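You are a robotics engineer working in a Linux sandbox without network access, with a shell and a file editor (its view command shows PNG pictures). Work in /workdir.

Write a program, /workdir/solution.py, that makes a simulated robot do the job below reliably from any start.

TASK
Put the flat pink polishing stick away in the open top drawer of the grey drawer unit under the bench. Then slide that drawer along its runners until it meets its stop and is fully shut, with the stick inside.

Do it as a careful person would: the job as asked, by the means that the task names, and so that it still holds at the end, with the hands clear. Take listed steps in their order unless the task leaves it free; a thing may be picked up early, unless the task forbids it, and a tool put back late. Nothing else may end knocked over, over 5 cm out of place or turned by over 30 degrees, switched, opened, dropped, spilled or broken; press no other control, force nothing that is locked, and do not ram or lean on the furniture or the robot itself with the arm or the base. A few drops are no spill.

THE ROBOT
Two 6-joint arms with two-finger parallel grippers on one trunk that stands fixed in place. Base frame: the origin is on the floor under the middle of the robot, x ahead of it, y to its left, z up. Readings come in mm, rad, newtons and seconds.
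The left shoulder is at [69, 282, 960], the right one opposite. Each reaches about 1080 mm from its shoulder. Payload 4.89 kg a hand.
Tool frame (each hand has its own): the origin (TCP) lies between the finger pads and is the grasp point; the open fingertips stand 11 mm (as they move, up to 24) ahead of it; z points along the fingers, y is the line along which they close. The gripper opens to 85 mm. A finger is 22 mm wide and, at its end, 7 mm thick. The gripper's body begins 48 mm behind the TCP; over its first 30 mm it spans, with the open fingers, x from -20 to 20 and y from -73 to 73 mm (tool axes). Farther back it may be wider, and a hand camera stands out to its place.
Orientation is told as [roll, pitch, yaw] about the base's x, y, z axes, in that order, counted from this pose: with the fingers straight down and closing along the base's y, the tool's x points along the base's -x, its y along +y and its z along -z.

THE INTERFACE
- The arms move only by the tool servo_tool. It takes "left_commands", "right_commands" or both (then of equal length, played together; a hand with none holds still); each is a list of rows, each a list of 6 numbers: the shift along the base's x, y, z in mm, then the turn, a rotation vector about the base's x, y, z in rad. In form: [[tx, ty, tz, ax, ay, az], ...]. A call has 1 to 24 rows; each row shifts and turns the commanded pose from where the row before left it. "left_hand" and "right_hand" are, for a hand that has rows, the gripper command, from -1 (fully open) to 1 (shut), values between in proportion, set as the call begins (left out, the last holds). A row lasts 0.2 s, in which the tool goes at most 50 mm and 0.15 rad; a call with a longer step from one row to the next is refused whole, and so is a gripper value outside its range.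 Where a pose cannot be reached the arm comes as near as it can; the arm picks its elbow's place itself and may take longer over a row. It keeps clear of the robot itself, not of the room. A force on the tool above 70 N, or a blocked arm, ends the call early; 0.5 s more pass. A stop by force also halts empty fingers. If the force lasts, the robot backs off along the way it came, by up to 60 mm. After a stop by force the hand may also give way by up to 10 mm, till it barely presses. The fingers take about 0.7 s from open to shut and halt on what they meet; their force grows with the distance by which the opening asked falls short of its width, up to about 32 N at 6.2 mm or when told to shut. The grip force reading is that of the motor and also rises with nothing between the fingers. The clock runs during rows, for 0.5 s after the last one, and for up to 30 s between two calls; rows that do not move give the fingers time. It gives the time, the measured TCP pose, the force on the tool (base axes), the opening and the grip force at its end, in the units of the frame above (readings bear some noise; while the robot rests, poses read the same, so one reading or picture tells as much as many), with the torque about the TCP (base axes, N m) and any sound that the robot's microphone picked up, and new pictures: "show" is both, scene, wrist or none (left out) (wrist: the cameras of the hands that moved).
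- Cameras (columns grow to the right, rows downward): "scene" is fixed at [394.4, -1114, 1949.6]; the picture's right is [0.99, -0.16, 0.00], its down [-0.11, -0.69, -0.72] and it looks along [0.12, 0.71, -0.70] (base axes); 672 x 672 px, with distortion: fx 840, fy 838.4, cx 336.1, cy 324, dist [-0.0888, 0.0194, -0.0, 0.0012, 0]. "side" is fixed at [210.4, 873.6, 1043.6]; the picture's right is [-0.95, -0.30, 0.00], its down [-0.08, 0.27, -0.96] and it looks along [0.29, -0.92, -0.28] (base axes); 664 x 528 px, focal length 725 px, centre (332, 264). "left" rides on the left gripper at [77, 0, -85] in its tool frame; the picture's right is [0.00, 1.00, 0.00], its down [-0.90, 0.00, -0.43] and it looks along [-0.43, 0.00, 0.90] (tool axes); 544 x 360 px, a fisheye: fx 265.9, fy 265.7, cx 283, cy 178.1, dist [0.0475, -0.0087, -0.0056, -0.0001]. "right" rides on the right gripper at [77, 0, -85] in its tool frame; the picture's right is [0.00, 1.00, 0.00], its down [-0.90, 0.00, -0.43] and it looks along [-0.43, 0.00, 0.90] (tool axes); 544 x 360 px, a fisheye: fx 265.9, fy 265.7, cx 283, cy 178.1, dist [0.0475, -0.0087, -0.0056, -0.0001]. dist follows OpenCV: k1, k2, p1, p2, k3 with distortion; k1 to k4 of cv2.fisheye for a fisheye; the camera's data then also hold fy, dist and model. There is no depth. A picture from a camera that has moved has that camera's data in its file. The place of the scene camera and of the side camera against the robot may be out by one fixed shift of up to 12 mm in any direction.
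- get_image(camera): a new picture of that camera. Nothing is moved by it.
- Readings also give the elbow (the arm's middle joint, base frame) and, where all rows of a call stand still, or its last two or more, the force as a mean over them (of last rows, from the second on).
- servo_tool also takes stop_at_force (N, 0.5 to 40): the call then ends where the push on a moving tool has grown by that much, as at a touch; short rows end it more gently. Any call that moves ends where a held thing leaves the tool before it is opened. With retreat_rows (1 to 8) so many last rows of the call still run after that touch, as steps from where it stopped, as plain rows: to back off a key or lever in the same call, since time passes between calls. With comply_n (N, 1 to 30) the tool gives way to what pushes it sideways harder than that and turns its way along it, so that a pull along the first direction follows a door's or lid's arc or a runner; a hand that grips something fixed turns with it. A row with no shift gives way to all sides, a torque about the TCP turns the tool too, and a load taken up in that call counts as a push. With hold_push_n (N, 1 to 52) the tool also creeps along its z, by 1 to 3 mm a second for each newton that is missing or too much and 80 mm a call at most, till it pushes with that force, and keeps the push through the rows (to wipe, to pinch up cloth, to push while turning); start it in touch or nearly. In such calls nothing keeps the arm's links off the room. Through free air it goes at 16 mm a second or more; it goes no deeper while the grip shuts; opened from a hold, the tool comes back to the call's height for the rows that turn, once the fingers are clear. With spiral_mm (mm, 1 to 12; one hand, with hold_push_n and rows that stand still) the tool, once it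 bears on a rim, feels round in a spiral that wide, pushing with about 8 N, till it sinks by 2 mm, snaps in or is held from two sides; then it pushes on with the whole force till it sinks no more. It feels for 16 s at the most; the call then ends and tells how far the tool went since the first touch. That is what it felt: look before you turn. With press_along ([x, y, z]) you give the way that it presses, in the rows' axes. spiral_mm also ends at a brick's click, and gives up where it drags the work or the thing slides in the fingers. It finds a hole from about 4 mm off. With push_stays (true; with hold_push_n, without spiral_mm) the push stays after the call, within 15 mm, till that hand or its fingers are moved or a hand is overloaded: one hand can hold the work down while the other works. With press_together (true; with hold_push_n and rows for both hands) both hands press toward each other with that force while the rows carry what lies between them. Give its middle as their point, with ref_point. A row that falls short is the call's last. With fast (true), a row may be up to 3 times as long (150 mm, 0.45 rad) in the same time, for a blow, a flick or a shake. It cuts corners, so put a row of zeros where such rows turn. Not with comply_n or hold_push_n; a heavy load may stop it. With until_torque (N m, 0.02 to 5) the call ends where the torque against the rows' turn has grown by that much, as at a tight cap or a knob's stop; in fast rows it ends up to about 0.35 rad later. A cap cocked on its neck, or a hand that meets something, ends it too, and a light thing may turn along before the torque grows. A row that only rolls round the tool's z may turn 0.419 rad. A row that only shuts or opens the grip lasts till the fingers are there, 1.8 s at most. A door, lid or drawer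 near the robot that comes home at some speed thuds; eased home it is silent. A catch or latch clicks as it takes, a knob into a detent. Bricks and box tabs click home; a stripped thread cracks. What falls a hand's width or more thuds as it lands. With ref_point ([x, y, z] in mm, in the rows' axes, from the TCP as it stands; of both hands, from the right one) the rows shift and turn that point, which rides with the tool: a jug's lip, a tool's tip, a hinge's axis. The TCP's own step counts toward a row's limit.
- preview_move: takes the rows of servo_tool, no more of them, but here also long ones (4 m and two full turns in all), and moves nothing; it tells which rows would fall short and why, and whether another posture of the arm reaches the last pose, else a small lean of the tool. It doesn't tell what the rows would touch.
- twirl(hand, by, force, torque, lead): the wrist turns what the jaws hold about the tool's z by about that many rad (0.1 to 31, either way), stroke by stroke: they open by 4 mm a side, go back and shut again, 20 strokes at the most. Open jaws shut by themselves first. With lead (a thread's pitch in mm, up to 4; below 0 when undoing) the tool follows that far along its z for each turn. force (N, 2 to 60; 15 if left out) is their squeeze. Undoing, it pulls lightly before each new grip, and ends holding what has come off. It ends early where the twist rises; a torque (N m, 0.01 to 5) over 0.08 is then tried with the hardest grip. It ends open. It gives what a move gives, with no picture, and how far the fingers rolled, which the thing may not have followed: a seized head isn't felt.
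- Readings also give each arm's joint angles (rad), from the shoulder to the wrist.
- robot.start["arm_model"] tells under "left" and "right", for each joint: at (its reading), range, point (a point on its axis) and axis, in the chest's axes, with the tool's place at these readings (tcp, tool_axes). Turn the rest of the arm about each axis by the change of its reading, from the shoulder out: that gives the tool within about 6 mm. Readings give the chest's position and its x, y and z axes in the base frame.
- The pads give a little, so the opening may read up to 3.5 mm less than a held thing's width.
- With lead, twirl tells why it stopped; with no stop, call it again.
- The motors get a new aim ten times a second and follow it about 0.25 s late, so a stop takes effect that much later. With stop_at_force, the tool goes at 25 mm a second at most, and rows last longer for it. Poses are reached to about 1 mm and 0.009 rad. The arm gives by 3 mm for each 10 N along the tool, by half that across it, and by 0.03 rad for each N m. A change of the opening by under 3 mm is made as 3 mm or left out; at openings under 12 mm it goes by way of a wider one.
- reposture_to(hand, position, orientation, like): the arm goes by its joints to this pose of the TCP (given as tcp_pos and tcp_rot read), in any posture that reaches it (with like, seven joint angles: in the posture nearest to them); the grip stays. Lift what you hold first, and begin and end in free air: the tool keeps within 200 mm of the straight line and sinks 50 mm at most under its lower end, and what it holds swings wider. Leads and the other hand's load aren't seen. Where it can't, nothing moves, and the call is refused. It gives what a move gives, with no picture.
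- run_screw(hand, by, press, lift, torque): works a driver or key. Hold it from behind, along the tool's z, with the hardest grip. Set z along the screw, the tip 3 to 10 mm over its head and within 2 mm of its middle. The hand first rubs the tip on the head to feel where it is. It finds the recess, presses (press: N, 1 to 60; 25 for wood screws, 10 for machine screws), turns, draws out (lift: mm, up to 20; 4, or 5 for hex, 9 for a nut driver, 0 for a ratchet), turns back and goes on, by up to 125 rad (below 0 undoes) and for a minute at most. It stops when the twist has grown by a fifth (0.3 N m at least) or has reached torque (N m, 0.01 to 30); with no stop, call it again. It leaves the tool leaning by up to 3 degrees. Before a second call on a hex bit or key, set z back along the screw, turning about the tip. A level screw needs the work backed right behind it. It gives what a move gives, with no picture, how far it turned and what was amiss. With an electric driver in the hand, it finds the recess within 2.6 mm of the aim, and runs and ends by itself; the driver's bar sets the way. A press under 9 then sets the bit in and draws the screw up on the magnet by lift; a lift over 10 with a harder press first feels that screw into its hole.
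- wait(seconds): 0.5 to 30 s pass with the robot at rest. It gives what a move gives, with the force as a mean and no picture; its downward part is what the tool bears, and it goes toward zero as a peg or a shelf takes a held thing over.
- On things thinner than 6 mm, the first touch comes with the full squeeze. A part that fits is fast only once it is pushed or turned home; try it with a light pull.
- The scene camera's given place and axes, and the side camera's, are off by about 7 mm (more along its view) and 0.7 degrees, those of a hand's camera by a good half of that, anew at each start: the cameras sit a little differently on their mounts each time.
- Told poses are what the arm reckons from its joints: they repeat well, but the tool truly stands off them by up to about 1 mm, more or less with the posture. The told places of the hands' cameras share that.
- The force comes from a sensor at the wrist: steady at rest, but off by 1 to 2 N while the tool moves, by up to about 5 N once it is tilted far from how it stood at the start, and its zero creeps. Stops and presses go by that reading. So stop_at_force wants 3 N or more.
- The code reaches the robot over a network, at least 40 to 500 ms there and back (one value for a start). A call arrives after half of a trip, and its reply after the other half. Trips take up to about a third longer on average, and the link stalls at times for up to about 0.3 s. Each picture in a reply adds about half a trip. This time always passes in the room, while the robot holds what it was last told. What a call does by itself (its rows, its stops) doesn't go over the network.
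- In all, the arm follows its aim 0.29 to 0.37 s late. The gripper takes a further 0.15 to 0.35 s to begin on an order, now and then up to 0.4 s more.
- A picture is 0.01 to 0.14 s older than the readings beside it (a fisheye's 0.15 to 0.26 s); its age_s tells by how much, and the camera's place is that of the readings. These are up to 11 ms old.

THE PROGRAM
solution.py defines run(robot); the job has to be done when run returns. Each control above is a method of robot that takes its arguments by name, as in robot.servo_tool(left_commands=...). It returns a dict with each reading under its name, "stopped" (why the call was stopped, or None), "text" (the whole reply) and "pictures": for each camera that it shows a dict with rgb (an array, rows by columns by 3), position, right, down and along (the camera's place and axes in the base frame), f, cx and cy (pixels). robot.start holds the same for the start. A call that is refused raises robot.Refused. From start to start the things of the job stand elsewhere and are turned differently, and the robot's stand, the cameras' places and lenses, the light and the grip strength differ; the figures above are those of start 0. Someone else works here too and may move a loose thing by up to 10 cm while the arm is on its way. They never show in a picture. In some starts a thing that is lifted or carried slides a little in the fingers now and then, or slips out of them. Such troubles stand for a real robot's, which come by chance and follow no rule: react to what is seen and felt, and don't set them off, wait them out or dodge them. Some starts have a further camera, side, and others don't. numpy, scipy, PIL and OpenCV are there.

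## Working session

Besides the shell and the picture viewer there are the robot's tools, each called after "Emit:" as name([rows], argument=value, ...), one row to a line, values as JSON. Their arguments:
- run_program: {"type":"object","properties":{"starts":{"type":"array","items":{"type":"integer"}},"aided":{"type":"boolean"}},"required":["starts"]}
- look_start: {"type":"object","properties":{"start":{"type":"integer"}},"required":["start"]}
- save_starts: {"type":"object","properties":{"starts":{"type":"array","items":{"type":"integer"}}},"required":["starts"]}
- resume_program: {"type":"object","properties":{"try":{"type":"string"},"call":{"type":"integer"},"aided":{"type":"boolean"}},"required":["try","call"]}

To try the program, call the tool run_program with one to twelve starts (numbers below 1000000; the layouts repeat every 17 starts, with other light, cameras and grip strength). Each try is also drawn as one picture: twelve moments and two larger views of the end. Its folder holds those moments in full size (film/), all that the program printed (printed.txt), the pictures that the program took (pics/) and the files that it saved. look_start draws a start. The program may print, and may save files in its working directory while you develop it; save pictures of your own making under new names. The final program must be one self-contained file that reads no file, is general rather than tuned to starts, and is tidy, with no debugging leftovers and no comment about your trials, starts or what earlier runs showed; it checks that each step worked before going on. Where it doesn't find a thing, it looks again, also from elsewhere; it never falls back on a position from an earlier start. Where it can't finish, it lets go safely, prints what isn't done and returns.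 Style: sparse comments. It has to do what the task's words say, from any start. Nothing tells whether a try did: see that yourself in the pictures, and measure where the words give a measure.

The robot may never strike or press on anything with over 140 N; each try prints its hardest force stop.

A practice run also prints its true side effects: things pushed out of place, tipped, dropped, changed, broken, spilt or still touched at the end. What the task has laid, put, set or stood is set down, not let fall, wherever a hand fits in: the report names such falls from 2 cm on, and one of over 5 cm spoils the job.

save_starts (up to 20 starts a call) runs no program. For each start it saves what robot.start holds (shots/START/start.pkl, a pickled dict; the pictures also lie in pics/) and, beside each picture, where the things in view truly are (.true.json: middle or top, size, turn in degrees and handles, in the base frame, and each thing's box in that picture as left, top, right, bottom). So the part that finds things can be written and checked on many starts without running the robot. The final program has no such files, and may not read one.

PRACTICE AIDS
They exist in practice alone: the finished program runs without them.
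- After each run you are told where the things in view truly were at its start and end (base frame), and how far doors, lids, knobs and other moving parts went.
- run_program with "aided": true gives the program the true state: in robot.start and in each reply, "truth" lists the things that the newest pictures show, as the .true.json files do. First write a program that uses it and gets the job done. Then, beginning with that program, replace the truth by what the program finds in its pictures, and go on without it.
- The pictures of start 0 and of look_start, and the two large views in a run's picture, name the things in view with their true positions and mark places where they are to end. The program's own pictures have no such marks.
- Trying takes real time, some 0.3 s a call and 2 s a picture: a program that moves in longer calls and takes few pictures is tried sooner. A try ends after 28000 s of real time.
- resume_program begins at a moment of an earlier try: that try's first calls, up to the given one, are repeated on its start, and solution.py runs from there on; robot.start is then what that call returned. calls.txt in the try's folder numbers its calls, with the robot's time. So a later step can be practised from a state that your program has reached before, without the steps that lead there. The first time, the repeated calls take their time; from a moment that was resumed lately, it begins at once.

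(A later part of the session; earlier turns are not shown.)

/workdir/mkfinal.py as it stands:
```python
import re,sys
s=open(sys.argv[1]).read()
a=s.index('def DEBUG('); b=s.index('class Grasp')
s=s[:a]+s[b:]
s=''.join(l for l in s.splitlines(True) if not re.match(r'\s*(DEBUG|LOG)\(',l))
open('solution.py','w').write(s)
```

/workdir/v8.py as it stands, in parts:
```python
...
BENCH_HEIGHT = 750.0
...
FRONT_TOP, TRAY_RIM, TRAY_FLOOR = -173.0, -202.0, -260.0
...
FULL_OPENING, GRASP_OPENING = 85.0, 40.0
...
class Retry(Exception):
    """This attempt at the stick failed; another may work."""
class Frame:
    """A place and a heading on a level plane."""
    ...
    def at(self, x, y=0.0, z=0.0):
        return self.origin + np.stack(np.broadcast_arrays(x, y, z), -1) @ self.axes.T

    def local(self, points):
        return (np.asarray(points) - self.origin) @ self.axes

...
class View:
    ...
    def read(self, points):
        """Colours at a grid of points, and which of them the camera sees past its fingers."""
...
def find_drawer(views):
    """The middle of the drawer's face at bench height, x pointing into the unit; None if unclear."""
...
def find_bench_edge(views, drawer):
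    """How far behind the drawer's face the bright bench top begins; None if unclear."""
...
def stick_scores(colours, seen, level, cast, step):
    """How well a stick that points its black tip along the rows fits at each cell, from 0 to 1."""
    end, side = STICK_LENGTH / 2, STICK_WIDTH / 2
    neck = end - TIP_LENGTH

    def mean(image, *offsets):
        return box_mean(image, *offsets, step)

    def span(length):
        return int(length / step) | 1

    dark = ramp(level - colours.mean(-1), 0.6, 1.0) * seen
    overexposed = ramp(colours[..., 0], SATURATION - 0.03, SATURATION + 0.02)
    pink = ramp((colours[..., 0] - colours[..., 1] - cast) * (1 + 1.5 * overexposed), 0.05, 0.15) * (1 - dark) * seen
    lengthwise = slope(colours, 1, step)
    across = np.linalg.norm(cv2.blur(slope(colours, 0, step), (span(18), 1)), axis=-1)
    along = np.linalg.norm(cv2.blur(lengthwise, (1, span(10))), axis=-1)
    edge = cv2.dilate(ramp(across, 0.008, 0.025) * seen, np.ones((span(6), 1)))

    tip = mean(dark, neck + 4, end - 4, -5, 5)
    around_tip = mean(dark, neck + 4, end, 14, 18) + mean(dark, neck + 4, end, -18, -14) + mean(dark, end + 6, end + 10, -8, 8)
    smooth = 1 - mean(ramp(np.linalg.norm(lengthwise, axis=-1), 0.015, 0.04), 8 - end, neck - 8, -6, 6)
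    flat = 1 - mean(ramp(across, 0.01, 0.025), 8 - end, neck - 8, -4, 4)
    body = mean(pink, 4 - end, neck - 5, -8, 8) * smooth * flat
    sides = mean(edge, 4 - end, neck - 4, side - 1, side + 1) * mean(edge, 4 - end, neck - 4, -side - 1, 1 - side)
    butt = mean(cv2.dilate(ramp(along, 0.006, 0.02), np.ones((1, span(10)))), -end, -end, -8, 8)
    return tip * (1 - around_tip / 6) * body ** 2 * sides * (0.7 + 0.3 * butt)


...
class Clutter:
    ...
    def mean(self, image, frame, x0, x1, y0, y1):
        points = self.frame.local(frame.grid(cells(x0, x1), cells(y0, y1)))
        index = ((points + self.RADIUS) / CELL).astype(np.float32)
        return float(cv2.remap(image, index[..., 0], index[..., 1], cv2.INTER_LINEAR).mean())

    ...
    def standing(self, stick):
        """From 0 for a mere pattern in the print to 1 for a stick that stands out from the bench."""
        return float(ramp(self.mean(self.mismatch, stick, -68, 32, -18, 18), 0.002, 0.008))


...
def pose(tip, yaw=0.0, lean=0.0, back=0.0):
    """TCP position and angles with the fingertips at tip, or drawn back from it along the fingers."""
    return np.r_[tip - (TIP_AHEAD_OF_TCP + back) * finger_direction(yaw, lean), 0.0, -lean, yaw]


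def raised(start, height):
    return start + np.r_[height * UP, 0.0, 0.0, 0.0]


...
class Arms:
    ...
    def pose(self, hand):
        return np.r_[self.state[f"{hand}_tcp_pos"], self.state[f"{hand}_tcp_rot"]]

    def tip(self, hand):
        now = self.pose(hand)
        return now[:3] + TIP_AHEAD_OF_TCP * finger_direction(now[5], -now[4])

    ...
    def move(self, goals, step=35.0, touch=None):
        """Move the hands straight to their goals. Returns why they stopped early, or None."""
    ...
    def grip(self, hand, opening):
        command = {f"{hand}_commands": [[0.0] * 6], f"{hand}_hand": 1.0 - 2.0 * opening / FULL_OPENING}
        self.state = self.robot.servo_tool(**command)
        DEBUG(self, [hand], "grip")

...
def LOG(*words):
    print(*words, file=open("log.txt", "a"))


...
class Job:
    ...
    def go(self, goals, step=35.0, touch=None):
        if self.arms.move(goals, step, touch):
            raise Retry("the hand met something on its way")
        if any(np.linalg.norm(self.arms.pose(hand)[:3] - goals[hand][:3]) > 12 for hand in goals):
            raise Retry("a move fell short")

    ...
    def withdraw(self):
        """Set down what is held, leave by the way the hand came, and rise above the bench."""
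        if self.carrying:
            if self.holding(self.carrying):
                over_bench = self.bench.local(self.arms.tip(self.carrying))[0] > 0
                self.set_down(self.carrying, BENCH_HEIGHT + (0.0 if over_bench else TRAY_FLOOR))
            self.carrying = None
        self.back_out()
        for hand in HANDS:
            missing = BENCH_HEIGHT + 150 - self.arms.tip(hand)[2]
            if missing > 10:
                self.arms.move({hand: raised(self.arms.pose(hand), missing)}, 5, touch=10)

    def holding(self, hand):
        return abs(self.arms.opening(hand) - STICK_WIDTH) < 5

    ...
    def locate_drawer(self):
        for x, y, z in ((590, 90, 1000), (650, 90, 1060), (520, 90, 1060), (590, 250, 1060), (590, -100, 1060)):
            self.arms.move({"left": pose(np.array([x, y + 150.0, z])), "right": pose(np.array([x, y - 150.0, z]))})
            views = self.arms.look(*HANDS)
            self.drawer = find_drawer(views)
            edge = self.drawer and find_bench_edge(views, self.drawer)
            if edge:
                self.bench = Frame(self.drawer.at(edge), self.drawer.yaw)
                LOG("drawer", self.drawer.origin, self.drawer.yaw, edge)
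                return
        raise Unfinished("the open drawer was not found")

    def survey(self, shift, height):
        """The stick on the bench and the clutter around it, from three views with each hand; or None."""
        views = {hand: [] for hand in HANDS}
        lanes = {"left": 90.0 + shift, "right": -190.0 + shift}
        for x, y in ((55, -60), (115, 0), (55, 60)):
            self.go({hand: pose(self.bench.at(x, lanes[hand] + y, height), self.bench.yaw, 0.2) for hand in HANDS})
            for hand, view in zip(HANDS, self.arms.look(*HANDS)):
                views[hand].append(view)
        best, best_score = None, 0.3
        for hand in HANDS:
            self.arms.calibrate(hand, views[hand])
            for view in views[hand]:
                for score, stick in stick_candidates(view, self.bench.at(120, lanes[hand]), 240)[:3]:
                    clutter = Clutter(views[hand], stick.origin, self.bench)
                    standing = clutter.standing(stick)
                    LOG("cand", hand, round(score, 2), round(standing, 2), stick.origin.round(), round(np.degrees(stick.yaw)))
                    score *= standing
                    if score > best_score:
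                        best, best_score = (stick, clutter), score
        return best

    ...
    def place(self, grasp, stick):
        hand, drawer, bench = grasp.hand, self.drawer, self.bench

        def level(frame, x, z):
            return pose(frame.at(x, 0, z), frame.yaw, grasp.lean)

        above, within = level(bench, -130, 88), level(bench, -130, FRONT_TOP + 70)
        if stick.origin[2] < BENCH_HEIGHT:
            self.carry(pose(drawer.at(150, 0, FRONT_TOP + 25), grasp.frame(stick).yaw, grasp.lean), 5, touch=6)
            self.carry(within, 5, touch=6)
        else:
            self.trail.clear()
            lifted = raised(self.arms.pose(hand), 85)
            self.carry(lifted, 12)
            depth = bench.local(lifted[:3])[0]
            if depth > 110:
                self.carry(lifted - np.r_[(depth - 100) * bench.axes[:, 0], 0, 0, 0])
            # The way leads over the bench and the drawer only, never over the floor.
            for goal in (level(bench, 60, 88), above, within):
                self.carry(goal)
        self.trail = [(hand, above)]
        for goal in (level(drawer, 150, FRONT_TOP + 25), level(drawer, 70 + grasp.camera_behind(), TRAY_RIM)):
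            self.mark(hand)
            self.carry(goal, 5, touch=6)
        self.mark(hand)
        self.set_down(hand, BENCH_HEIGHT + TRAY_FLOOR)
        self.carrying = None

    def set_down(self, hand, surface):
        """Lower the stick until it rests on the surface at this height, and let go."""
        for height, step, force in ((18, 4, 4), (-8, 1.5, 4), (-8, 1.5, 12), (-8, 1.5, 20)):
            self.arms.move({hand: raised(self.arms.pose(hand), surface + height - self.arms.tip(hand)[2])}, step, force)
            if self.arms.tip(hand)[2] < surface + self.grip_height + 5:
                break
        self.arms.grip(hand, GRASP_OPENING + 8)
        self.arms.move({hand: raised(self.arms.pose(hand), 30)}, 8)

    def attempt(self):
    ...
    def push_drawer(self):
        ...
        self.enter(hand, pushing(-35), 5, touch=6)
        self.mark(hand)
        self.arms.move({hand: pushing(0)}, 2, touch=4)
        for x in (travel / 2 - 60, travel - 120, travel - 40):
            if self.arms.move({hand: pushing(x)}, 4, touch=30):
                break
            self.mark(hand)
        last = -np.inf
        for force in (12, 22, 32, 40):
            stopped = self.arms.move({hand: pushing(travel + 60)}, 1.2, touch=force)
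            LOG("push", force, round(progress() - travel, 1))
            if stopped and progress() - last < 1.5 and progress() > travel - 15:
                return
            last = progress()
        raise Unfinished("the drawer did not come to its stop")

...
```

```bash
cd /workdir && python - <<'EOF'
s=open('v8.py').read()
def rep(a,b):
    global s
    assert s.count(a)==1,a
    s=s.replace(a,b)
rep('''            self.drawer = find_drawer(views)
            edge = self.drawer and find_bench_edge(views, self.drawer)
            if edge:
                self.bench = Frame(self.drawer.at(edge), self.drawer.yaw)
''','''            drawer = find_drawer(views)
            edge = drawer and find_bench_edge(views, drawer)
            if edge:
                self.drawer, self.bench = drawer, Frame(drawer.at(edge), drawer.yaw)
''')
rep('''                    standing = clutter.standing(stick)
                    LOG("cand", hand, round(score, 2), round(standing, 2), stick.origin.round(), round(np.degrees(stick.yaw)))
                    score *= standing
''','''                    LOG("cand", hand, round(score, 2), round(clutter.standing(stick), 2), stick.origin.round(), round(np.degrees(stick.yaw)))
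                    score *= clutter.standing(stick)
''')
rep('''    around_tip = mean(dark, neck + 4, end, 14, 18) + mean(dark, neck + 4, end, -18, -14) + mean(dark, end + 6, end + 10, -8, 8)
''','''    around_tip = (mean(dark, neck + 4, end, 14, 18) + mean(dark, neck + 4, end, -18, -14)
                  + mean(dark, end + 6, end + 10, -8, 8))
''')
rep('''        self.set_down(hand, BENCH_HEIGHT + TRAY_FLOOR)
        self.carrying = None

    def set_down(self, hand, surface):
        """Lower the stick until it rests on the surface at this height, and let go."""
''','''        if not self.set_down(BENCH_HEIGHT + TRAY_FLOOR):
            raise Retry("the stick slipped out")

    def set_down(self, surface):
        """Lower the stick onto the surface at this height and let go. Returns whether it was held until then."""
        hand = self.carrying
''')
rep('''        self.arms.grip(hand, GRASP_OPENING + 8)
        self.arms.move({hand: raised(self.arms.pose(hand), 30)}, 8)
''','''        held = self.holding(hand)
        self.arms.grip(hand, GRASP_OPENING + 8)
        self.carrying = None
        self.arms.move({hand: raised(self.arms.pose(hand), 30)}, 8)
        return held
''')
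rep('''        if self.carrying:
            if self.holding(self.carrying):
                over_bench = self.bench.local(self.arms.tip(self.carrying))[0] > 0
                self.set_down(self.carrying, BENCH_HEIGHT + (0.0 if over_bench else TRAY_FLOOR))
            self.carrying = None
''','''        if self.carrying and self.holding(self.carrying):
            over_bench = self.bench.local(self.arms.tip(self.carrying))[0] > 0
            self.set_down(BENCH_HEIGHT + (0.0 if over_bench else TRAY_FLOOR))
        self.carrying = None
''')
rep('for force in (12, 22, 32, 40):','for force in (12, 22, 32, 40, 40):')
open('v9.py','w').write(s)
EOF
python mkfinal.py v9.py && python -c "import solution" && cp solution.py final1.py && grep -n "LOG\|DEBUG\|open(\|truth" solution.py; awk 'length>120{print FNR": "length}' solution.py
```

```text
(no output)
```

Emit:
run_program(starts=[203,209,1020,2041,3062,4083,5104,6126,7147,8168,9189,10210])

```text
start 203: the program ran to its end; ended at 151 s after 55 calls; force stops 0; side effects: none; picture: runs/014_start203/film.png
truly, at the start (base frame, mm): polishing stick middle [891.0, -168.0, 756.0], turned -85.0 degrees; top drawer unit drawer inside top [763.0, 90.0, 490.0], turned -90.0 degrees; top drawer unit drawer middle [703.0, 90.0, 503.0], slid to 300.0 (shut 0.0, open 455.0); toy peach middle [819.0, -606.0, 771.0], turned -110.0 degrees; toy peach middle [838.0, -670.0, 771.0], turned 40.0 degrees; leaf sprig middle [830.0, -537.0, 771.0], turned -100.0 degrees; leaf sprig middle [867.0, -633.0, 771.0], turned -30.0 degrees; creased face half middle [853.0, -541.0, 780.0], turned -100.0 degrees; creased face half middle [879.0, -613.0, 780.0], turned -30.0 degrees; unglued toy peach middle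 [853.0, -541.0, 763.0], turned -100.0 degrees; unglued toy peach middle [879.0, -613.0, 763.0], turned -30.0 degrees; sample box middle [885.0, 270.0, 784.0], turned -90.0 degrees; toy peach middle [891.0, -679.0, 771.0], turned 98.0 degrees; shallow steel tray middle [878.0, -562.0, 765.0], turned -95.0 degrees; cardboard liner middle [878.0, -562.0, 753.0], turned -95.0 degrees
truly, at the end (base frame, mm): polishing stick middle [1025.0, 88.0, 496.0], turned 0.0 degrees; top drawer unit drawer middle [1003.0, 90.0, 503.0], slid to -0.0 (shut 0.0, open 455.0)
truly, parts that move: top drawer unit drawer slides from 0 (shut) to 455 (open) mm: 300 at the start, -0 to 300 on the way, -0 at the end; press ram slides from 0 (shut) to 42 (open) mm: -0 at the start, -0 to -0 on the way, -0 at the end; kitchen scale tare button slides from 0 (shut) to 2 (open) mm: -0 at the start, -0 to -0 on the way, -0 at the end; press lever turns from 0 (shut) to 105 (open) degrees: -0 at the start, -0 to -0 on the way, -0 at the end; ink pad lid turns from 0 (shut) to 180 (open) degrees: 180 at the start, 180 to 180 on the way, 180 at the end; middle drawer unit drawer slides from 0 (shut) to 455 (open) mm: 0 at the start, 0 to 0 on the way, 0 at the end
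The stick is in the drawer and the drawer is shut.

start 209: the program ran to its end; ended at 160 s after 54 calls; force stops 0; side effects: none; picture: runs/014_start209/film.png
truly, at the start (base frame, mm): polishing stick middle [788.0, 275.0, 756.0], turned 72.0 degrees; top drawer unit drawer inside top [763.0, 140.0, 490.0], turned -90.0 degrees; top drawer unit drawer middle [703.0, 140.0, 503.0], slid to 300.0 (shut 0.0, open 455.0); press ram middle [1030.0, -150.0, 919.0], slid to -0.0 (shut 0.0, open 42.0)
truly, at the end (base frame, mm): polishing stick middle [976.0, 137.0, 496.0], turned 0.0 degrees; top drawer unit drawer middle [1003.0, 140.0, 503.0], slid to -0.0 (shut 0.0, open 455.0)
truly, parts that move: top drawer unit drawer slides from 0 (shut) to 455 (open) mm: 300 at the start, 0 to 300 on the way, -0 at the end; press ram slides from 0 (shut) to 42 (open) mm: -0 at the start, -0 to -0 on the way, -0 at the end; kitchen scale tare button slides from 0 (shut) to 2 (open) mm: -0 at the start, -0 to -0 on the way, -0 at the end; ink pad lid turns from 0 (shut) to 180 (open) degrees: 180 at the start, 180 to 180 on the way, 180 at the end; press lever turns from 0 (shut) to 105 (open) degrees: -0 at the start, -0 to -0 on the way, -0 at the end; middle drawer unit drawer slides from 0 (shut) to 455 (open) mm: 0 at the start, 0 to 0 on the way, 0 at the end
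The stick is in the drawer and the drawer is shut.

start 1020: the program ran to its end; ended at 153 s after 55 calls; force stops 0; side effects: none; picture: runs/014_start1020/film.png
truly, at the start (base frame, mm): polishing stick middle [911.0, -82.0, 756.0], turned -149.0 degrees; top drawer unit drawer inside top [713.0, 90.0, 490.0], turned -90.0 degrees; top drawer unit drawer middle [653.0, 90.0, 503.0], slid to 300.0 (shut 0.0, open 455.0); sample box middle [835.0, 270.0, 784.0], turned -90.0 degrees; press ram middle [980.0, -200.0, 919.0], slid to -0.0 (shut 0.0, open 42.0); leaf sprig middle [780.0, -537.0, 771.0], turned -100.0 degrees; creased face half middle [803.0, -541.0, 780.0], turned -100.0 degrees; unglued toy peach middle [803.0, -541.0, 763.0], turned -100.0 degrees; kitchen scale tare button middle [974.0, 205.0, 769.0], slid to -0.0 (shut 0.0, open 2.0); creased face half middle [867.0, -501.0, 780.0], turned 110.0 degrees; unglued toy peach middle [867.0, -501.0, 763.0], turned 110.0 degrees; leaf sprig middle [889.0, -493.0, 771.0], turned 110.0 degrees
truly, at the end (base frame, mm): polishing stick middle [909.0, 88.0, 496.0], turned -180.0 degrees; top drawer unit drawer middle [953.0, 90.0, 503.0], slid to -0.0 (shut 0.0, open 455.0); sample box middle [835.0, 270.0, 784.0], turned -90.0 degrees
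truly, parts that move: top drawer unit drawer slides from 0 (shut) to 455 (open) mm: 300 at the start, 0 to 300 on the way, -0 at the end; press ram slides from 0 (shut) to 42 (open) mm: -0 at the start, -0 to -0 on the way, -0 at the end; kitchen scale tare button slides from 0 (shut) to 2 (open) mm: -0 at the start, -0 to -0 on the way, -0 at the end; press lever turns from 0 (shut) to 105 (open) degrees: -0 at the start, -0 to -0 on the way, -0 at the end; ink pad lid turns from 0 (shut) to 180 (open) degrees: 180 at the start, 180 to 180 on the way, 180 at the end; middle drawer unit drawer slides from 0 (shut) to 455 (open) mm: 0 at the start, 0 to 0 on the way, 0 at the end
The stick is in the drawer and the drawer is shut.

start 2041: the program ran to its end; ended at 152 s after 56 calls; force stops 0; side effects: none; picture: runs/014_start2041/film.png
truly, at the start (base frame, mm): polishing stick middle [784.0, -141.0, 756.0], turned -84.0 degrees; top drawer unit drawer inside top [763.0, 40.0, 490.0], turned -90.0 degrees; top drawer unit drawer middle [703.0, 40.0, 503.0], slid to 300.0 (shut 0.0, open 455.0); press ram middle [1030.0, -250.0, 919.0], slid to -0.0 (shut 0.0, open 42.0); sample box middle [885.0, 220.0, 784.0], turned -90.0 degrees; leaf sprig middle [830.0, -587.0, 771.0], turned -100.0 degrees; creased face half middle [853.0, -591.0, 780.0], turned -100.0 degrees; unglued toy peach middle [853.0, -591.0, 763.0], turned -100.0 degrees; creased face half middle [917.0, -551.0, 780.0], turned 110.0 degrees; unglued toy peach middle [917.0, -551.0, 763.0], turned 110.0 degrees; leaf sprig middle [939.0, -543.0, 771.0], turned 110.0 degrees; press lever middle [1093.0, -297.0, 987.0], turned to -0.0 degrees (shut 0.0, open 105.0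); shallow steel tray middle [878.0, -612.0, 765.0], turned -95.0 degrees; cardboard liner middle [878.0, -612.0, 753.0], turned -95.0 degrees
truly, at the end (base frame, mm): polishing stick middle [1005.0, 44.0, 496.0], turned 0.0 degrees; top drawer unit drawer middle [1003.0, 40.0, 503.0], slid to -0.0 (shut 0.0, open 455.0)
truly, parts that move: top drawer unit drawer slides from 0 (shut) to 455 (open) mm: 300 at the start, 0 to 300 on the way, -0 at the end; press ram slides from 0 (shut) to 42 (open) mm: -0 at the start, -0 to -0 on the way, -0 at the end; press lever turns from 0 (shut) to 105 (open) degrees: -0 at the start, -0 to -0 on the way, -0 at the end; kitchen scale tare button slides from 0 (shut) to 2 (open) mm: -0 at the start, -0 to -0 on the way, -0 at the end; ink pad lid turns from 0 (shut) to 180 (open) degrees: 180 at the start, 180 to 180 on the way, 180 at the end; middle drawer unit drawer slides from 0 (shut) to 455 (open) mm: 0 at the start, 0 to 0 on the way, 0 at the end
The stick is in the drawer and the drawer is shut.

start 3062: the program ran to its end; ended at 140 s after 53 calls; force stops 0; side effects: none; picture: runs/014_start3062/film.png
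truly, at the start (base frame, mm): polishing stick middle [744.0, -141.0, 756.0], turned 156.0 degrees; top drawer unit drawer inside top [713.0, 140.0, 490.0], turned -90.0 degrees; top drawer unit drawer middle [653.0, 140.0, 503.0], slid to 300.0 (shut 0.0, open 455.0); sample box middle [835.0, 320.0, 784.0], turned -90.0 degrees; kitchen scale tare button middle [974.0, 255.0, 769.0], slid to -0.0 (shut 0.0, open 2.0); press ram middle [980.0, -150.0, 919.0], slid to -0.0 (shut 0.0, open 42.0); kitchen scale middle [1060.0, 310.0, 759.0], turned -90.0 degrees
truly, at the end (base frame, mm): polishing stick middle [946.0, 140.0, 496.0], turned -180.0 degrees; top drawer unit drawer middle [953.0, 140.0, 503.0], slid to -0.0 (shut 0.0, open 455.0); sample box middle [835.0, 320.0, 784.0], turned -90.0 degrees
truly, parts that move: top drawer unit drawer slides from 0 (shut) to 455 (open) mm: 300 at the start, -0 to 300 on the way, -0 at the end; kitchen scale tare button slides from 0 (shut) to 2 (open) mm: -0 at the start, -0 to -0 on the way, -0 at the end; press ram slides from 0 (shut) to 42 (open) mm: -0 at the start, -0 to -0 on the way, -0 at the end; press lever turns from 0 (shut) to 105 (open) degrees: -0 at the start, -0 to -0 on the way, -0 at the end; ink pad lid turns from 0 (shut) to 180 (open) degrees: 180 at the start, 180 to 180 on the way, 180 at the end; middle drawer unit drawer slides from 0 (shut) to 455 (open) mm: 0 at the start, 0 to 0 on the way, 0 at the end
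The stick is in the drawer and the drawer is shut.

start 4083: the program ran to its end; ended at 150 s after 54 calls; force stops 0; side effects: none; picture: runs/014_start4083/film.png
truly, at the start (base frame, mm): polishing stick middle [892.0, -37.0, 756.0], turned 123.0 degrees; top drawer unit drawer inside top [713.0, 90.0, 490.0], turned -90.0 degrees; top drawer unit drawer middle [653.0, 90.0, 503.0], slid to 300.0 (shut 0.0, open 455.0); sample box middle [835.0, 270.0, 784.0], turned -90.0 degrees
truly, at the end (base frame, mm): polishing stick middle [918.0, 91.0, 496.0], turned -180.0 degrees; top drawer unit drawer middle [953.0, 90.0, 503.0], slid to -0.0 (shut 0.0, open 455.0); sample box middle [835.0, 270.0, 784.0], turned -90.0 degrees
truly, parts that move: top drawer unit drawer slides from 0 (shut) to 455 (open) mm: 300 at the start, 0 to 300 on the way, -0 at the end; press ram slides from 0 (shut) to 42 (open) mm: -0 at the start, -0 to -0 on the way, -0 at the end; press lever turns from 0 (shut) to 105 (open) degrees: -0 at the start, -0 to -0 on the way, -0 at the end; kitchen scale tare button slides from 0 (shut) to 2 (open) mm: -0 at the start, -0 to -0 on the way, -0 at the end; ink pad lid turns from 0 (shut) to 180 (open) degrees: 180 at the start, 180 to 180 on the way, 180 at the end; middle drawer unit drawer slides from 0 (shut) to 455 (open) mm: 0 at the start, 0 to 0 on the way, 0 at the end
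The stick is in the drawer and the drawer is shut.

start 5104: the program ran to its end; ended at 156 s after 56 calls; force stops 0; side effects: none; picture: runs/014_start5104/film.png
truly, at the start (base frame, mm): polishing stick middle [952.0, -18.0, 756.0], turned -140.0 degrees; top drawer unit drawer inside top [763.0, 90.0, 490.0], turned -90.0 degrees; top drawer unit drawer middle [703.0, 90.0, 503.0], slid to 300.0 (shut 0.0, open 455.0); sample box middle [885.0, 270.0, 784.0], turned -90.0 degrees
truly, at the end (base frame, mm): polishing stick middle [1021.0, 85.0, 496.0], turned -180.0 degrees; top drawer unit drawer middle [1003.0, 90.0, 503.0], slid to -0.0 (shut 0.0, open 455.0)
truly, parts that move: top drawer unit drawer slides from 0 (shut) to 455 (open) mm: 300 at the start, -0 to 300 on the way, -0 at the end; press ram slides from 0 (shut) to 42 (open) mm: -0 at the start, -0 to -0 on the way, -0 at the end; press lever turns from 0 (shut) to 105 (open) degrees: -0 at the start, -0 to -0 on the way, -0 at the end; kitchen scale tare button slides from 0 (shut) to 2 (open) mm: -0 at the start, -0 to -0 on the way, -0 at the end; ink pad lid turns from 0 (shut) to 180 (open) degrees: 180 at the start, 180 to 180 on the way, 180 at the end; middle drawer unit drawer slides from 0 (shut) to 455 (open) mm: 0 at the start, 0 to 0 on the way, 0 at the end
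The stick is in the drawer and the drawer is shut.

start 6126: the program ran to its end; ended at 151 s after 55 calls; force stops 0; side effects: none; picture: runs/014_start6126/film.png
truly, at the start (base frame, mm): polishing stick middle [687.0, 157.0, 756.0], turned 112.0 degrees; top drawer unit drawer inside top [663.0, 90.0, 490.0], turned -90.0 degrees; top drawer unit drawer middle [603.0, 90.0, 503.0], slid to 300.0 (shut 0.0, open 455.0); sample box middle [785.0, 270.0, 784.0], turned -90.0 degrees; press ram middle [930.0, -200.0, 919.0], slid to -0.0 (shut 0.0, open 42.0); kitchen scale tare button middle [924.0, 205.0, 769.0], slid to -0.0 (shut 0.0, open 2.0); kitchen scale middle [1010.0, 260.0, 759.0], turned -90.0 degrees
truly, at the end (base frame, mm): polishing stick middle [882.0, 89.0, 496.0], turned 180.0 degrees; top drawer unit drawer middle [903.0, 90.0, 503.0], slid to -0.0 (shut 0.0, open 455.0); sample box middle [785.0, 270.0, 784.0], turned -90.0 degrees
truly, parts that move: top drawer unit drawer slides from 0 (shut) to 455 (open) mm: 300 at the start, 0 to 300 on the way, -0 at the end; press ram slides from 0 (shut) to 42 (open) mm: -0 at the start, -0 to -0 on the way, -0 at the end; kitchen scale tare button slides from 0 (shut) to 2 (open) mm: -0 at the start, -0 to -0 on the way, -0 at the end; ink pad lid turns from 0 (shut) to 180 (open) degrees: 180 at the start, 180 to 180 on the way, 180 at the end; press lever turns from 0 (shut) to 105 (open) degrees: -0 at the start, -0 to -0 on the way, -0 at the end; middle drawer unit drawer slides from 0 (shut) to 455 (open) mm: 0 at the start, 0 to 0 on the way, 0 at the end
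The stick is in the drawer and the drawer is shut.

start 7147: the program ran to its end; ended at 151 s after 53 calls; force stops 0; side effects: none; picture: runs/014_start7147/film.png
truly, at the start (base frame, mm): polishing stick middle [770.0, -230.0, 756.0], turned -132.0 degrees; top drawer unit drawer inside top [713.0, 90.0, 490.0], turned -90.0 degrees; top drawer unit drawer middle [653.0, 90.0, 503.0], slid to 300.0 (shut 0.0, open 455.0); sample box middle [835.0, 270.0, 784.0], turned -90.0 degrees; press ram middle [980.0, -200.0, 919.0], slid to -0.0 (shut 0.0, open 42.0); kitchen scale tare button middle [974.0, 205.0, 769.0], slid to -0.0 (shut 0.0, open 2.0); press lever middle [1043.0, -247.0, 987.0], turned to -0.0 degrees (shut 0.0, open 105.0); leaf sprig middle [780.0, -537.0, 771.0], turned -100.0 degrees; creased face half middle [867.0, -501.0, 780.0], turned 110.0 degrees; creased face half middle [803.0, -541.0, 780.0], turned -100.0 degrees; kitchen scale middle [1060.0, 260.0, 759.0], turned -90.0 degrees
truly, at the end (base frame, mm): polishing stick middle [941.0, 91.0, 496.0], turned 179.0 degrees; top drawer unit drawer middle [953.0, 90.0, 503.0], slid to -0.0 (shut 0.0, open 455.0); sample box middle [835.0, 270.0, 784.0], turned -90.0 degrees
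truly, parts that move: top drawer unit drawer slides from 0 (shut) to 455 (open) mm: 300 at the start, -0 to 300 on the way, -0 at the end; press ram slides from 0 (shut) to 42 (open) mm: -0 at the start, -0 to -0 on the way, -0 at the end; kitchen scale tare button slides from 0 (shut) to 2 (open) mm: -0 at the start, -0 to -0 on the way, -0 at the end; press lever turns from 0 (shut) to 105 (open) degrees: -0 at the start, -0 to -0 on the way, -0 at the end; ink pad lid turns from 0 (shut) to 180 (open) degrees: 180 at the start, 180 to 180 on the way, 180 at the end; middle drawer unit drawer slides from 0 (shut) to 455 (open) mm: 0 at the start, 0 to 0 on the way, 0 at the end
The stick is in the drawer and the drawer is shut.

start 8168: the program ran to its end; ended at 152 s after 54 calls; force stops 0; side effects: none; picture: runs/014_start8168/film.png
truly, at the start (base frame, mm): polishing stick middle [908.0, 6.0, 756.0], turned -93.0 degrees; top drawer unit drawer inside top [763.0, 140.0, 490.0], turned -90.0 degrees; top drawer unit drawer middle [703.0, 140.0, 503.0], slid to 300.0 (shut 0.0, open 455.0); sample box middle [885.0, 320.0, 784.0], turned -90.0 degrees
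truly, at the end (base frame, mm): polishing stick middle [1023.0, 142.0, 496.0], turned -180.0 degrees; top drawer unit drawer middle [1003.0, 140.0, 503.0], slid to -0.0 (shut 0.0, open 455.0)
truly, parts that move: top drawer unit drawer slides from 0 (shut) to 455 (open) mm: 300 at the start, 0 to 300 on the way, -0 at the end; press ram slides from 0 (shut) to 42 (open) mm: -0 at the start, -0 to -0 on the way, -0 at the end; kitchen scale tare button slides from 0 (shut) to 2 (open) mm: -0 at the start, -0 to -0 on the way, -0 at the end; press lever turns from 0 (shut) to 105 (open) degrees: -0 at the start, -0 to -0 on the way, -0 at the end; ink pad lid turns from 0 (shut) to 180 (open) degrees: 180 at the start, 180 to 180 on the way, 180 at the end; middle drawer unit drawer slides from 0 (shut) to 455 (open) mm: 0 at the start, 0 to 0 on the way, 0 at the end
The stick is in the drawer and the drawer is shut.

start 9189: the program ran to its end; ended at 152 s after 56 calls; force stops 0; side effects: none; picture: runs/014_start9189/film.png
truly, at the start (base frame, mm): polishing stick middle [895.0, 51.0, 756.0], turned 58.0 degrees; top drawer unit drawer inside top [713.0, 90.0, 490.0], turned -90.0 degrees; top drawer unit drawer middle [653.0, 90.0, 503.0], slid to 300.0 (shut 0.0, open 455.0); sample box middle [835.0, 270.0, 784.0], turned -90.0 degrees; press ram middle [980.0, -200.0, 919.0], slid to -0.0 (shut 0.0, open 42.0); kitchen scale tare button middle [974.0, 205.0, 769.0], slid to -0.0 (shut 0.0, open 2.0)
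truly, at the end (base frame, mm): polishing stick middle [960.0, 92.0, 496.0], turned 0.0 degrees; top drawer unit drawer middle [953.0, 90.0, 503.0], slid to -0.0 (shut 0.0, open 455.0); sample box middle [835.0, 270.0, 784.0], turned -90.0 degrees
truly, parts that move: top drawer unit drawer slides from 0 (shut) to 455 (open) mm: 300 at the start, 0 to 300 on the way, -0 at the end; press ram slides from 0 (shut) to 42 (open) mm: -0 at the start, -0 to -0 on the way, -0 at the end; kitchen scale tare button slides from 0 (shut) to 2 (open) mm: -0 at the start, -0 to -0 on the way, -0 at the end; press lever turns from 0 (shut) to 105 (open) degrees: -0 at the start, -0 to -0 on the way, -0 at the end; ink pad lid turns from 0 (shut) to 180 (open) degrees: 180 at the start, 180 to 180 on the way, 180 at the end; middle drawer unit drawer slides from 0 (shut) to 455 (open) mm: 0 at the start, 0 to 0 on the way, 0 at the end
The stick is in the drawer and the drawer is shut.

start 10210: the program ran to its end; ended at 147 s after 53 calls; force stops 0; side effects: none; picture: runs/014_start10210/film.png
truly, at the start (base frame, mm): polishing stick middle [866.0, -25.0, 756.0], turned -137.0 degrees; top drawer unit drawer inside top [763.0, 40.0, 490.0], turned -90.0 degrees; top drawer unit drawer middle [703.0, 40.0, 503.0], slid to 300.0 (shut 0.0, open 455.0); sample box middle [885.0, 220.0, 784.0], turned -90.0 degrees
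truly, at the end (base frame, mm): polishing stick middle [991.0, 38.0, 496.0], turned 180.0 degrees; top drawer unit drawer middle [1003.0, 40.0, 503.0], slid to -0.0 (shut 0.0, open 455.0)
truly, parts that move: top drawer unit drawer slides from 0 (shut) to 455 (open) mm: 300 at the start, -0 to 300 on the way, -0 at the end; press ram slides from 0 (shut) to 42 (open) mm: -0 at the start, -0 to -0 on the way, -0 at the end; press lever turns from 0 (shut) to 105 (open) degrees: -0 at the start, -0 to -0 on the way, -0 at the end; kitchen scale tare button slides from 0 (shut) to 2 (open) mm: -0 at the start, -0 to -0 on the way, -0 at the end; ink pad lid turns from 0 (shut) to 180 (open) degrees: 180 at the start, 180 to 180 on the way, 180 at the end; middle drawer unit drawer slides from 0 (shut) to 455 (open) mm: 0 at the start, 0 to 0 on the way, 0 at the end
The stick is in the drawer and the drawer is shut.
```

```bash
cd /workdir && cmp solution.py final1.py && echo same && wc -l solution.py && ls && ls runs 2>/dev/null | tail -5
```

```text
same
721 solution.py
data.py
ev_al.py
ev_cal.py
ev_d.py
ev_h.py
ev_stick.py
explore1.py
explore2.py
faults.txt
final1.py
kin.py
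lib.py
logs.py
mkfinal.py
mont.py
pics
rd.py
runs
shots
solution.py
start0
summ.py
t1.py
t10.py
t11.py
t12.py
t13.py
t2.py
t3.py
t4.py
t5.py
t6.py
t7.py
t8.py
t9.py
terms.py
v1.py
v2.py
v3.py
v4.py
v5.py
v6.py
v7.py
v8.py
v9.py
vis.py
vis_old.py
014_start5104
014_start6126
014_start7147
014_start8168
014_start9189
```

```bash
cd /workdir && sed -n 1,330p solution.py
```

```text
"""Put the polishing stick into the open top drawer and push the drawer shut. Lengths are in mm."""
import itertools

import cv2
import numpy as np
from scipy.spatial.transform import Rotation

HANDS = ("left", "right")
UP = np.array([0.0, 0.0, 1.0])
CELL = 2.0
SATURATION = 5.56

STICK_LENGTH, STICK_WIDTH, STICK_HEIGHT, TIP_LENGTH = 126.0, 26.0, 12.0, 18.0
FRONT_WIDTH, FRONT_THICKNESS, TRAY_WIDTH = 420.0, 18.0, 356.0
BENCH_HEIGHT = 750.0
# Heights of the drawer's parts, from the bench top.
FRONT_TOP, TRAY_RIM, TRAY_FLOOR = -173.0, -202.0, -260.0
BENCH_OVERHANG = 47.0

SHOULDERS = {"left": np.array([60.0, 420.0, 960.0]), "right": np.array([60.0, -420.0, 960.0])}
WRIST_BEHIND_TCP, WRIST_REACH = 242.0, 900.0
TIP_AHEAD_OF_TCP, FINGER_WIDTH = 21.0, 22.0
CAMERA_MOUNT = np.array([77.0, 0.0, -85.0])
FULL_OPENING, GRASP_OPENING = 85.0, 40.0
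OPEN_TIPS_SEEN_AT = 18.0
WORST_GRASP_COST = 15.0


class Unfinished(Exception):
    """The job cannot go on."""


class Retry(Exception):
    """This attempt at the stick failed; another may work."""


class Frame:
    """A place and a heading on a level plane."""

    def __init__(self, origin, yaw=0.0):
        self.origin = np.array(origin, float)
        self.yaw = float(yaw)
        self.axes = Rotation.from_euler("z", self.yaw).as_matrix()

    def at(self, x, y=0.0, z=0.0):
        return self.origin + np.stack(np.broadcast_arrays(x, y, z), -1) @ self.axes.T

    def local(self, points):
        return (np.asarray(points) - self.origin) @ self.axes

    def grid(self, xs, ys, z=0.0):
        return self.at(xs[None, :], ys[:, None], z)


class View:
    """A hand camera's picture, in log intensities, that can be read at points in space."""

    def __init__(self, picture, opening):
        self.camera = picture
        self.opening = opening
        self.position = np.array(picture["position"], float)
        self.axes = np.array([picture["right"], picture["down"], picture["along"]], float)
        rgb = cv2.GaussianBlur(picture["rgb"].astype(np.float32), (0, 0), 0.7)
        self.image = np.log(rgb + 12.0)

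    def correct(self, error):
        self.position -= error @ self.axes[:2]

    def read(self, points):
        """Colours at a grid of points, and which of them the camera sees past its fingers."""
        camera, k = self.camera, self.camera["dist"]
        x, y, z = np.moveaxis((points - self.position) @ self.axes.T, -1, 0).astype(np.float32)
        radius = np.hypot(x, y) + 1e-6
        angle = np.arctan2(radius, z)
        scale = angle * np.polyval([k[3], k[2], k[1], k[0], 1.0], angle ** 2) / radius
        u = (camera["cx"] + camera["f"] * x * scale).astype(np.float32)
        v = (camera["cy"] + camera["fy"] * y * scale).astype(np.float32)
        rows, columns = self.image.shape[:2]
        inside = (u > 1) & (u < columns - 2) & (v > 1) & (v < rows - 2) & (angle < 1.02)
        across, ahead = 0.90 * y + 0.43 * z, 0.90 * z - 0.43 * y
        reach = 77.0 / np.maximum(across, 1e-3)
        fingers = (ahead * reach < 128.0 - 0.16 * self.opening) & (np.abs(x) * reach > 0.44 * self.opening - 4.0)
        colours = cv2.remap(self.image, u, v, cv2.INTER_LINEAR, borderMode=cv2.BORDER_REPLICATE)
        return colours, inside & ~fingers


def ramp(value, low, high):
    return np.clip((value - low) / (high - low), 0.0, 1.0).astype(np.float32)


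def cells(low, high, step=CELL):
    return np.arange(low, high + step / 2, step)


def slope(image, axis, step=CELL):
    return np.gradient(image, step, axis=axis).astype(np.float32)


def shifted(image, columns, rows):
    return cv2.warpAffine(image, np.float32([[1, 0, -columns], [0, 1, -rows]]), image.shape[1::-1])


def box_mean(image, x0, x1, y0, y1, step=CELL):
    """For each cell, the mean over the rectangle with these offsets from it."""
    left, right, top, bottom = (int(round(v / step)) for v in (x0, x1, y0, y1))
    size = (right - left + 1, bottom - top + 1)
    return shifted(cv2.blur(image, size, anchor=(0, 0), borderType=cv2.BORDER_CONSTANT), left, top)


def find_drawer(views):
    """The middle of the drawer's face at bench height, x pointing into the unit; None if unclear."""
    xs, ys = cells(-260, 420), cells(-520, 520)
    half, tray = FRONT_WIDTH / 2, TRAY_WIDTH / 2
    centre = np.mean([view.position for view in views], 0)[:2]

    def rise(frame, z, axis):
        total, count = 0.0, 1e-3
        for view in views:
            colours, seen = view.read(frame.grid(xs, ys, z))
            total = total + seen * np.clip(slope(colours.mean(-1), axis), -0.05, 0.05)
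            count = count + seen
        return (total / count).astype(np.float32)

    best, best_score = None, 0.06
    for yaw in np.radians(np.arange(-20, 21)):
        frame = Frame([*centre, BENCH_HEIGHT], yaw)
        front, ends, walls = rise(frame, FRONT_TOP, 1), rise(frame, FRONT_TOP, 0), rise(frame, TRAY_RIM, 0)
        edges = np.array([box_mean(front, -2, 2, -half, half),
                          box_mean(walls, 30, 170, -tray - 2, 2 - tray),
                          -box_mean(walls, 30, 170, tray - 2, tray + 2)])
        ears = sum(-np.sign(y) * box_mean(ends, 2, FRONT_THICKNESS - 2, y - 2, y + 2)
                   - box_mean(front, FRONT_THICKNESS - 2, FRONT_THICKNESS + 2, *sorted((0.9 * y, y)))
                   for y in (-half, half))
        scores = (edges.sum(0) + ears / 3) * (edges.min(0) > 0.004)
        row, column = np.unravel_index(np.argmax(scores), scores.shape)
        if scores[row, column] > best_score:
            best, best_score = Frame(frame.at(xs[column], ys[row]), yaw), scores[row, column]
    return best


def find_bench_edge(views, drawer):
    """How far behind the drawer's face the bright bench top begins; None if unclear."""
    xs, ys = cells(0, 480), cells(-320, 260)
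    bright = np.full((len(ys), len(xs)), np.nan, np.float32)
    for view in views:
        colours, seen = view.read(drawer.grid(xs, ys))
        light = np.exp(colours.mean(-1))
        bright = np.fmin(bright, np.where(seen, ramp(light / np.percentile(light[seen], 95), 0.5, 0.75), np.nan))
    share = np.nan_to_num(bright).mean(0, keepdims=True)
    rise = (box_mean(share, 0, 24, 0, 0) - box_mean(share, -24, 0, 0, 0))[0]
    return float(xs[np.argmax(rise)]) if rise.max() > 0.42 else None


def stick_scores(colours, seen, level, cast, step):
    """How well a stick that points its black tip along the rows fits at each cell, from 0 to 1."""
    end, side = STICK_LENGTH / 2, STICK_WIDTH / 2
    neck = end - TIP_LENGTH

    def mean(image, *offsets):
        return box_mean(image, *offsets, step)

    def span(length):
        return int(length / step) | 1

    dark = ramp(level - colours.mean(-1), 0.6, 1.0) * seen
    overexposed = ramp(colours[..., 0], SATURATION - 0.03, SATURATION + 0.02)
    pink = ramp((colours[..., 0] - colours[..., 1] - cast) * (1 + 1.5 * overexposed), 0.05, 0.15) * (1 - dark) * seen
    lengthwise = slope(colours, 1, step)
    across = np.linalg.norm(cv2.blur(slope(colours, 0, step), (span(18), 1)), axis=-1)
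    along = np.linalg.norm(cv2.blur(lengthwise, (1, span(10))), axis=-1)
    edge = cv2.dilate(ramp(across, 0.008, 0.025) * seen, np.ones((span(6), 1)))

    tip = mean(dark, neck + 4, end - 4, -5, 5)
    around_tip = (mean(dark, neck + 4, end, 14, 18) + mean(dark, neck + 4, end, -18, -14)
                  + mean(dark, end + 6, end + 10, -8, 8))
    smooth = 1 - mean(ramp(np.linalg.norm(lengthwise, axis=-1), 0.015, 0.04), 8 - end, neck - 8, -6, 6)
    flat = 1 - mean(ramp(across, 0.01, 0.025), 8 - end, neck - 8, -4, 4)
    body = mean(pink, 4 - end, neck - 5, -8, 8) * smooth * flat
    sides = mean(edge, 4 - end, neck - 4, side - 1, side + 1) * mean(edge, 4 - end, neck - 4, -side - 1, 1 - side)
    butt = mean(cv2.dilate(ramp(along, 0.006, 0.02), np.ones((1, span(10)))), -end, -end, -8, 8)
    return tip * (1 - around_tip / 6) * body ** 2 * sides * (0.7 + 0.3 * butt)


def stick_candidates(view, centre, radius, headings=range(0, 360, 4)):
    """(score, frame) of the best fits of a stick lying on the level plane through centre."""
    span = cells(-radius - 80, radius + 80)
    middle = (len(span) - 1) / 2
    colours, seen = view.read(Frame(centre).grid(span, span, STICK_HEIGHT))
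    if seen.sum() < 500:
        return []
    light = colours[seen].mean(-1)
    level = np.percentile(light, 80)
    cast = np.percentile((colours[..., 0] - colours[..., 1])[seen][light > level - 0.3], 15)
    near = np.hypot(span[None, :], span[:, None]) <= radius
    fits = []
    for degrees in headings:
        turn = cv2.getRotationMatrix2D((middle, middle), float(degrees), 1.0)
        turned = [cv2.warpAffine(image, turn, seen.shape) for image in (colours, seen.astype(np.float32))]
        scores = stick_scores(*turned, level, cast, CELL) * near
        peaks = (scores > 0.12) & (scores == cv2.dilate(scores, np.ones((15, 15))))
        frame = Frame(centre, np.radians(degrees))
        fits += [(float(scores[r, c]), Frame(frame.at(span[c], span[r]), frame.yaw)) for r, c in np.argwhere(peaks)]
    distinct = []
    for score, frame in sorted(fits, key=lambda fit: -fit[0]):
        if all(np.linalg.norm(frame.origin - other.origin) > 25 for _, other in distinct):
            distinct.append((score, frame))
    return distinct


def trim_stick(view, stick):
    """The stick's frame, centred finely between its long edges."""
    step = 0.5
    xs, ys = cells(6 - STICK_LENGTH / 2, STICK_LENGTH / 2 - TIP_LENGTH - 6), cells(-24, 24, step)
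    gap = int(STICK_WIDTH / step)
    fits = []
    for turn in np.radians(np.arange(-6, 6.1, 0.5)):
        frame = Frame(stick.origin, stick.yaw + turn)
        colours, seen = view.read(frame.grid(xs, ys, STICK_HEIGHT))
        contrast = np.linalg.norm(cv2.blur(slope(colours, 0, step), (5, 3)), axis=-1)
        edges = cv2.GaussianBlur((np.tanh(contrast / 0.08) * seen).mean(1, keepdims=True), (1, 0), 0, sigmaY=2)[:, 0]
        pairs = edges[:-gap] * edges[gap:]
        fits.append((pairs.max(), Frame(frame.at(0, ys[np.argmax(pairs)] + STICK_WIDTH / 2), frame.yaw)))
    return max(fits, key=lambda fit: fit[0])[1]


def stick_in_drawer(view, drawer):
    """Whether something pink, of about the stick's size, shows against the drawer's plain floor."""
    colours, seen = view.read(drawer.grid(cells(36, 380), cells(-160, 160), TRAY_FLOOR + STICK_HEIGHT / 2))
    if not seen.any():
        return False
    light, red = colours.mean(-1), colours[..., 0] - colours[..., 1]
    red = (red - np.median(red[seen])) * seen * (light > np.percentile(light[seen], 80) - 1.3)
    solid = cv2.morphologyEx(cv2.blur(red.astype(np.float32), (3, 3)), cv2.MORPH_OPEN, np.ones((4, 4)))
    return (solid > 0.09).sum() * CELL ** 2 > STICK_LENGTH * STICK_HEIGHT / 2


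def mount_error(views):
    """How far right and down from their true place the open fingers appear, against the bright bench."""
    step = 0.5
    ys, zs = cells(-80, 80, step), cells(-30, 50, step)
    greys = []
    for view in views:
        right, down, along = view.axes
        tool_x, tool_z = -0.90 * down - 0.43 * along, 0.90 * along - 0.43 * down
        tcp = view.position - CAMERA_MOUNT @ [tool_x, right, tool_z]
        greys.append(view.read(tcp + ys[None, :, None] * right + zs[:, None, None] * tool_z)[0].mean(-1))
    brightest = np.max(greys, 0)
    fingers = ramp(np.percentile(brightest, 80) - brightest, 0.6, 1.0)

    def asymmetry(shift):
        centred = np.roll(fingers[zs < 14], -shift, 1)[:, 30:-30]
        return np.abs(centred - centred[:, ::-1]).mean()

    smooth = cv2.blur(fingers, (9, 1))
    tips = zs[0] + step * np.minimum(smooth[:, ys > 35].max(1), smooth[:, ys < -35].max(1)).sum()
    return np.array([step * min(range(-24, 25), key=asymmetry), np.clip(0.6 * (OPEN_TIPS_SEEN_AT - tips), -8, 8)])


class Clutter:
    """What stands on the bench near a point: views from several places agree only on the flat print."""

    RADIUS = 190.0

    def __init__(self, views, centre, bench):
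        self.frame = Frame(centre)
        span = cells(-self.RADIUS, self.RADIUS)
        points = self.frame.grid(span, span)
        depth = bench.local(points)[..., 0]
        pictures, seens = zip(*(view.read(points) for view in views))
        masks = [cv2.erode(seen.astype(np.float32), np.ones((7, 7))) * (depth > 12) for seen in seens]
        shared = np.all(masks, 0)
        gains = np.array([np.percentile(picture[shared, 1], 25) if shared.any() else 0.0 for picture in pictures])
        layers = []
        for picture, mask, gain in zip(pictures, masks, gains):
            grey = np.minimum(picture, SATURATION + gain - gains.max()).mean(-1).astype(np.float32)
            detail = (cv2.GaussianBlur(grey, (0, 0), 0.6) - cv2.GaussianBlur(grey, (0, 0), 2.5)) * mask
            layer = np.dstack([detail, mask, ramp(np.percentile(grey, 80) - grey, 0.5, 0.8)])
            if layers:
                shift, _ = cv2.phaseCorrelate(np.tanh(layers[0][..., 0] / 0.05), np.tanh(detail / 0.05))
                layer = shifted(layer, *np.clip(shift, -4, 4))
            layers.append(layer)
        details, masks, darks = np.moveaxis(layers, -1, 0)
        masks = masks > 0.99
        total, count = 0.0, 1e-3
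        for a, b in itertools.permutations(range(len(views)), 2):
            low, high = ((details[b] + bound(details[b], np.ones((3, 3)))) / 2 for bound in (cv2.erode, cv2.dilate))
            excess = np.abs(details[a] - np.clip(details[a], low, high)) - 0.15 * np.abs(details[a])
            total = total + (masks[a] & masks[b]) * np.maximum(excess, 0)
            count = count + (masks[a] & masks[b])
        self.mismatch = cv2.blur((total / count).astype(np.float32), (3, 3))
        contrast = cv2.dilate(np.abs(details).min(0), np.ones((5, 5)))
        solid = cv2.morphologyEx(np.where(masks, darks, 1).min(0) * masks.any(0), cv2.MORPH_OPEN, np.ones((6, 6)))
        self.taken = np.maximum(ramp(self.mismatch - 0.12 * contrast, 0.005, 0.02), solid) * (depth > 30)

    def mean(self, image, frame, x0, x1, y0, y1):
        points = self.frame.local(frame.grid(cells(x0, x1), cells(y0, y1)))
        index = ((points + self.RADIUS) / CELL).astype(np.float32)
        return float(cv2.remap(image, index[..., 0], index[..., 1], cv2.INTER_LINEAR).mean())

    def share(self, frame, *rectangle):
        """How much of a rectangle in this frame is taken by things."""
        return self.mean(self.taken, frame, *rectangle)

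    def admits(self, wrist):
        return True

    def standing(self, stick):
        """From 0 for a mere pattern in the print to 1 for a stick that stands out from the bench."""
        return float(ramp(self.mean(self.mismatch, stick, -68, 32, -18, 18), 0.002, 0.008))


class Tray:
    """The room that the drawer's walls and the bench above it leave to a hand."""

    def __init__(self, drawer, bench):
        self.drawer, self.bench = drawer, bench

    def share(self, frame, x0, x1, y0, y1):
        x, y, _ = self.drawer.local(frame.grid(cells(x0, x1), cells(y0, y1))).T
        return 8.0 * np.mean((x < 30) | (np.abs(y) > TRAY_WIDTH / 2 - 15))

    def admits(self, wrist):
        return self.bench.local(wrist)[0] < -110


def wrapped(angle):
    return (angle + np.pi) % (2 * np.pi) - np.pi


def finger_direction(yaw, lean):
```

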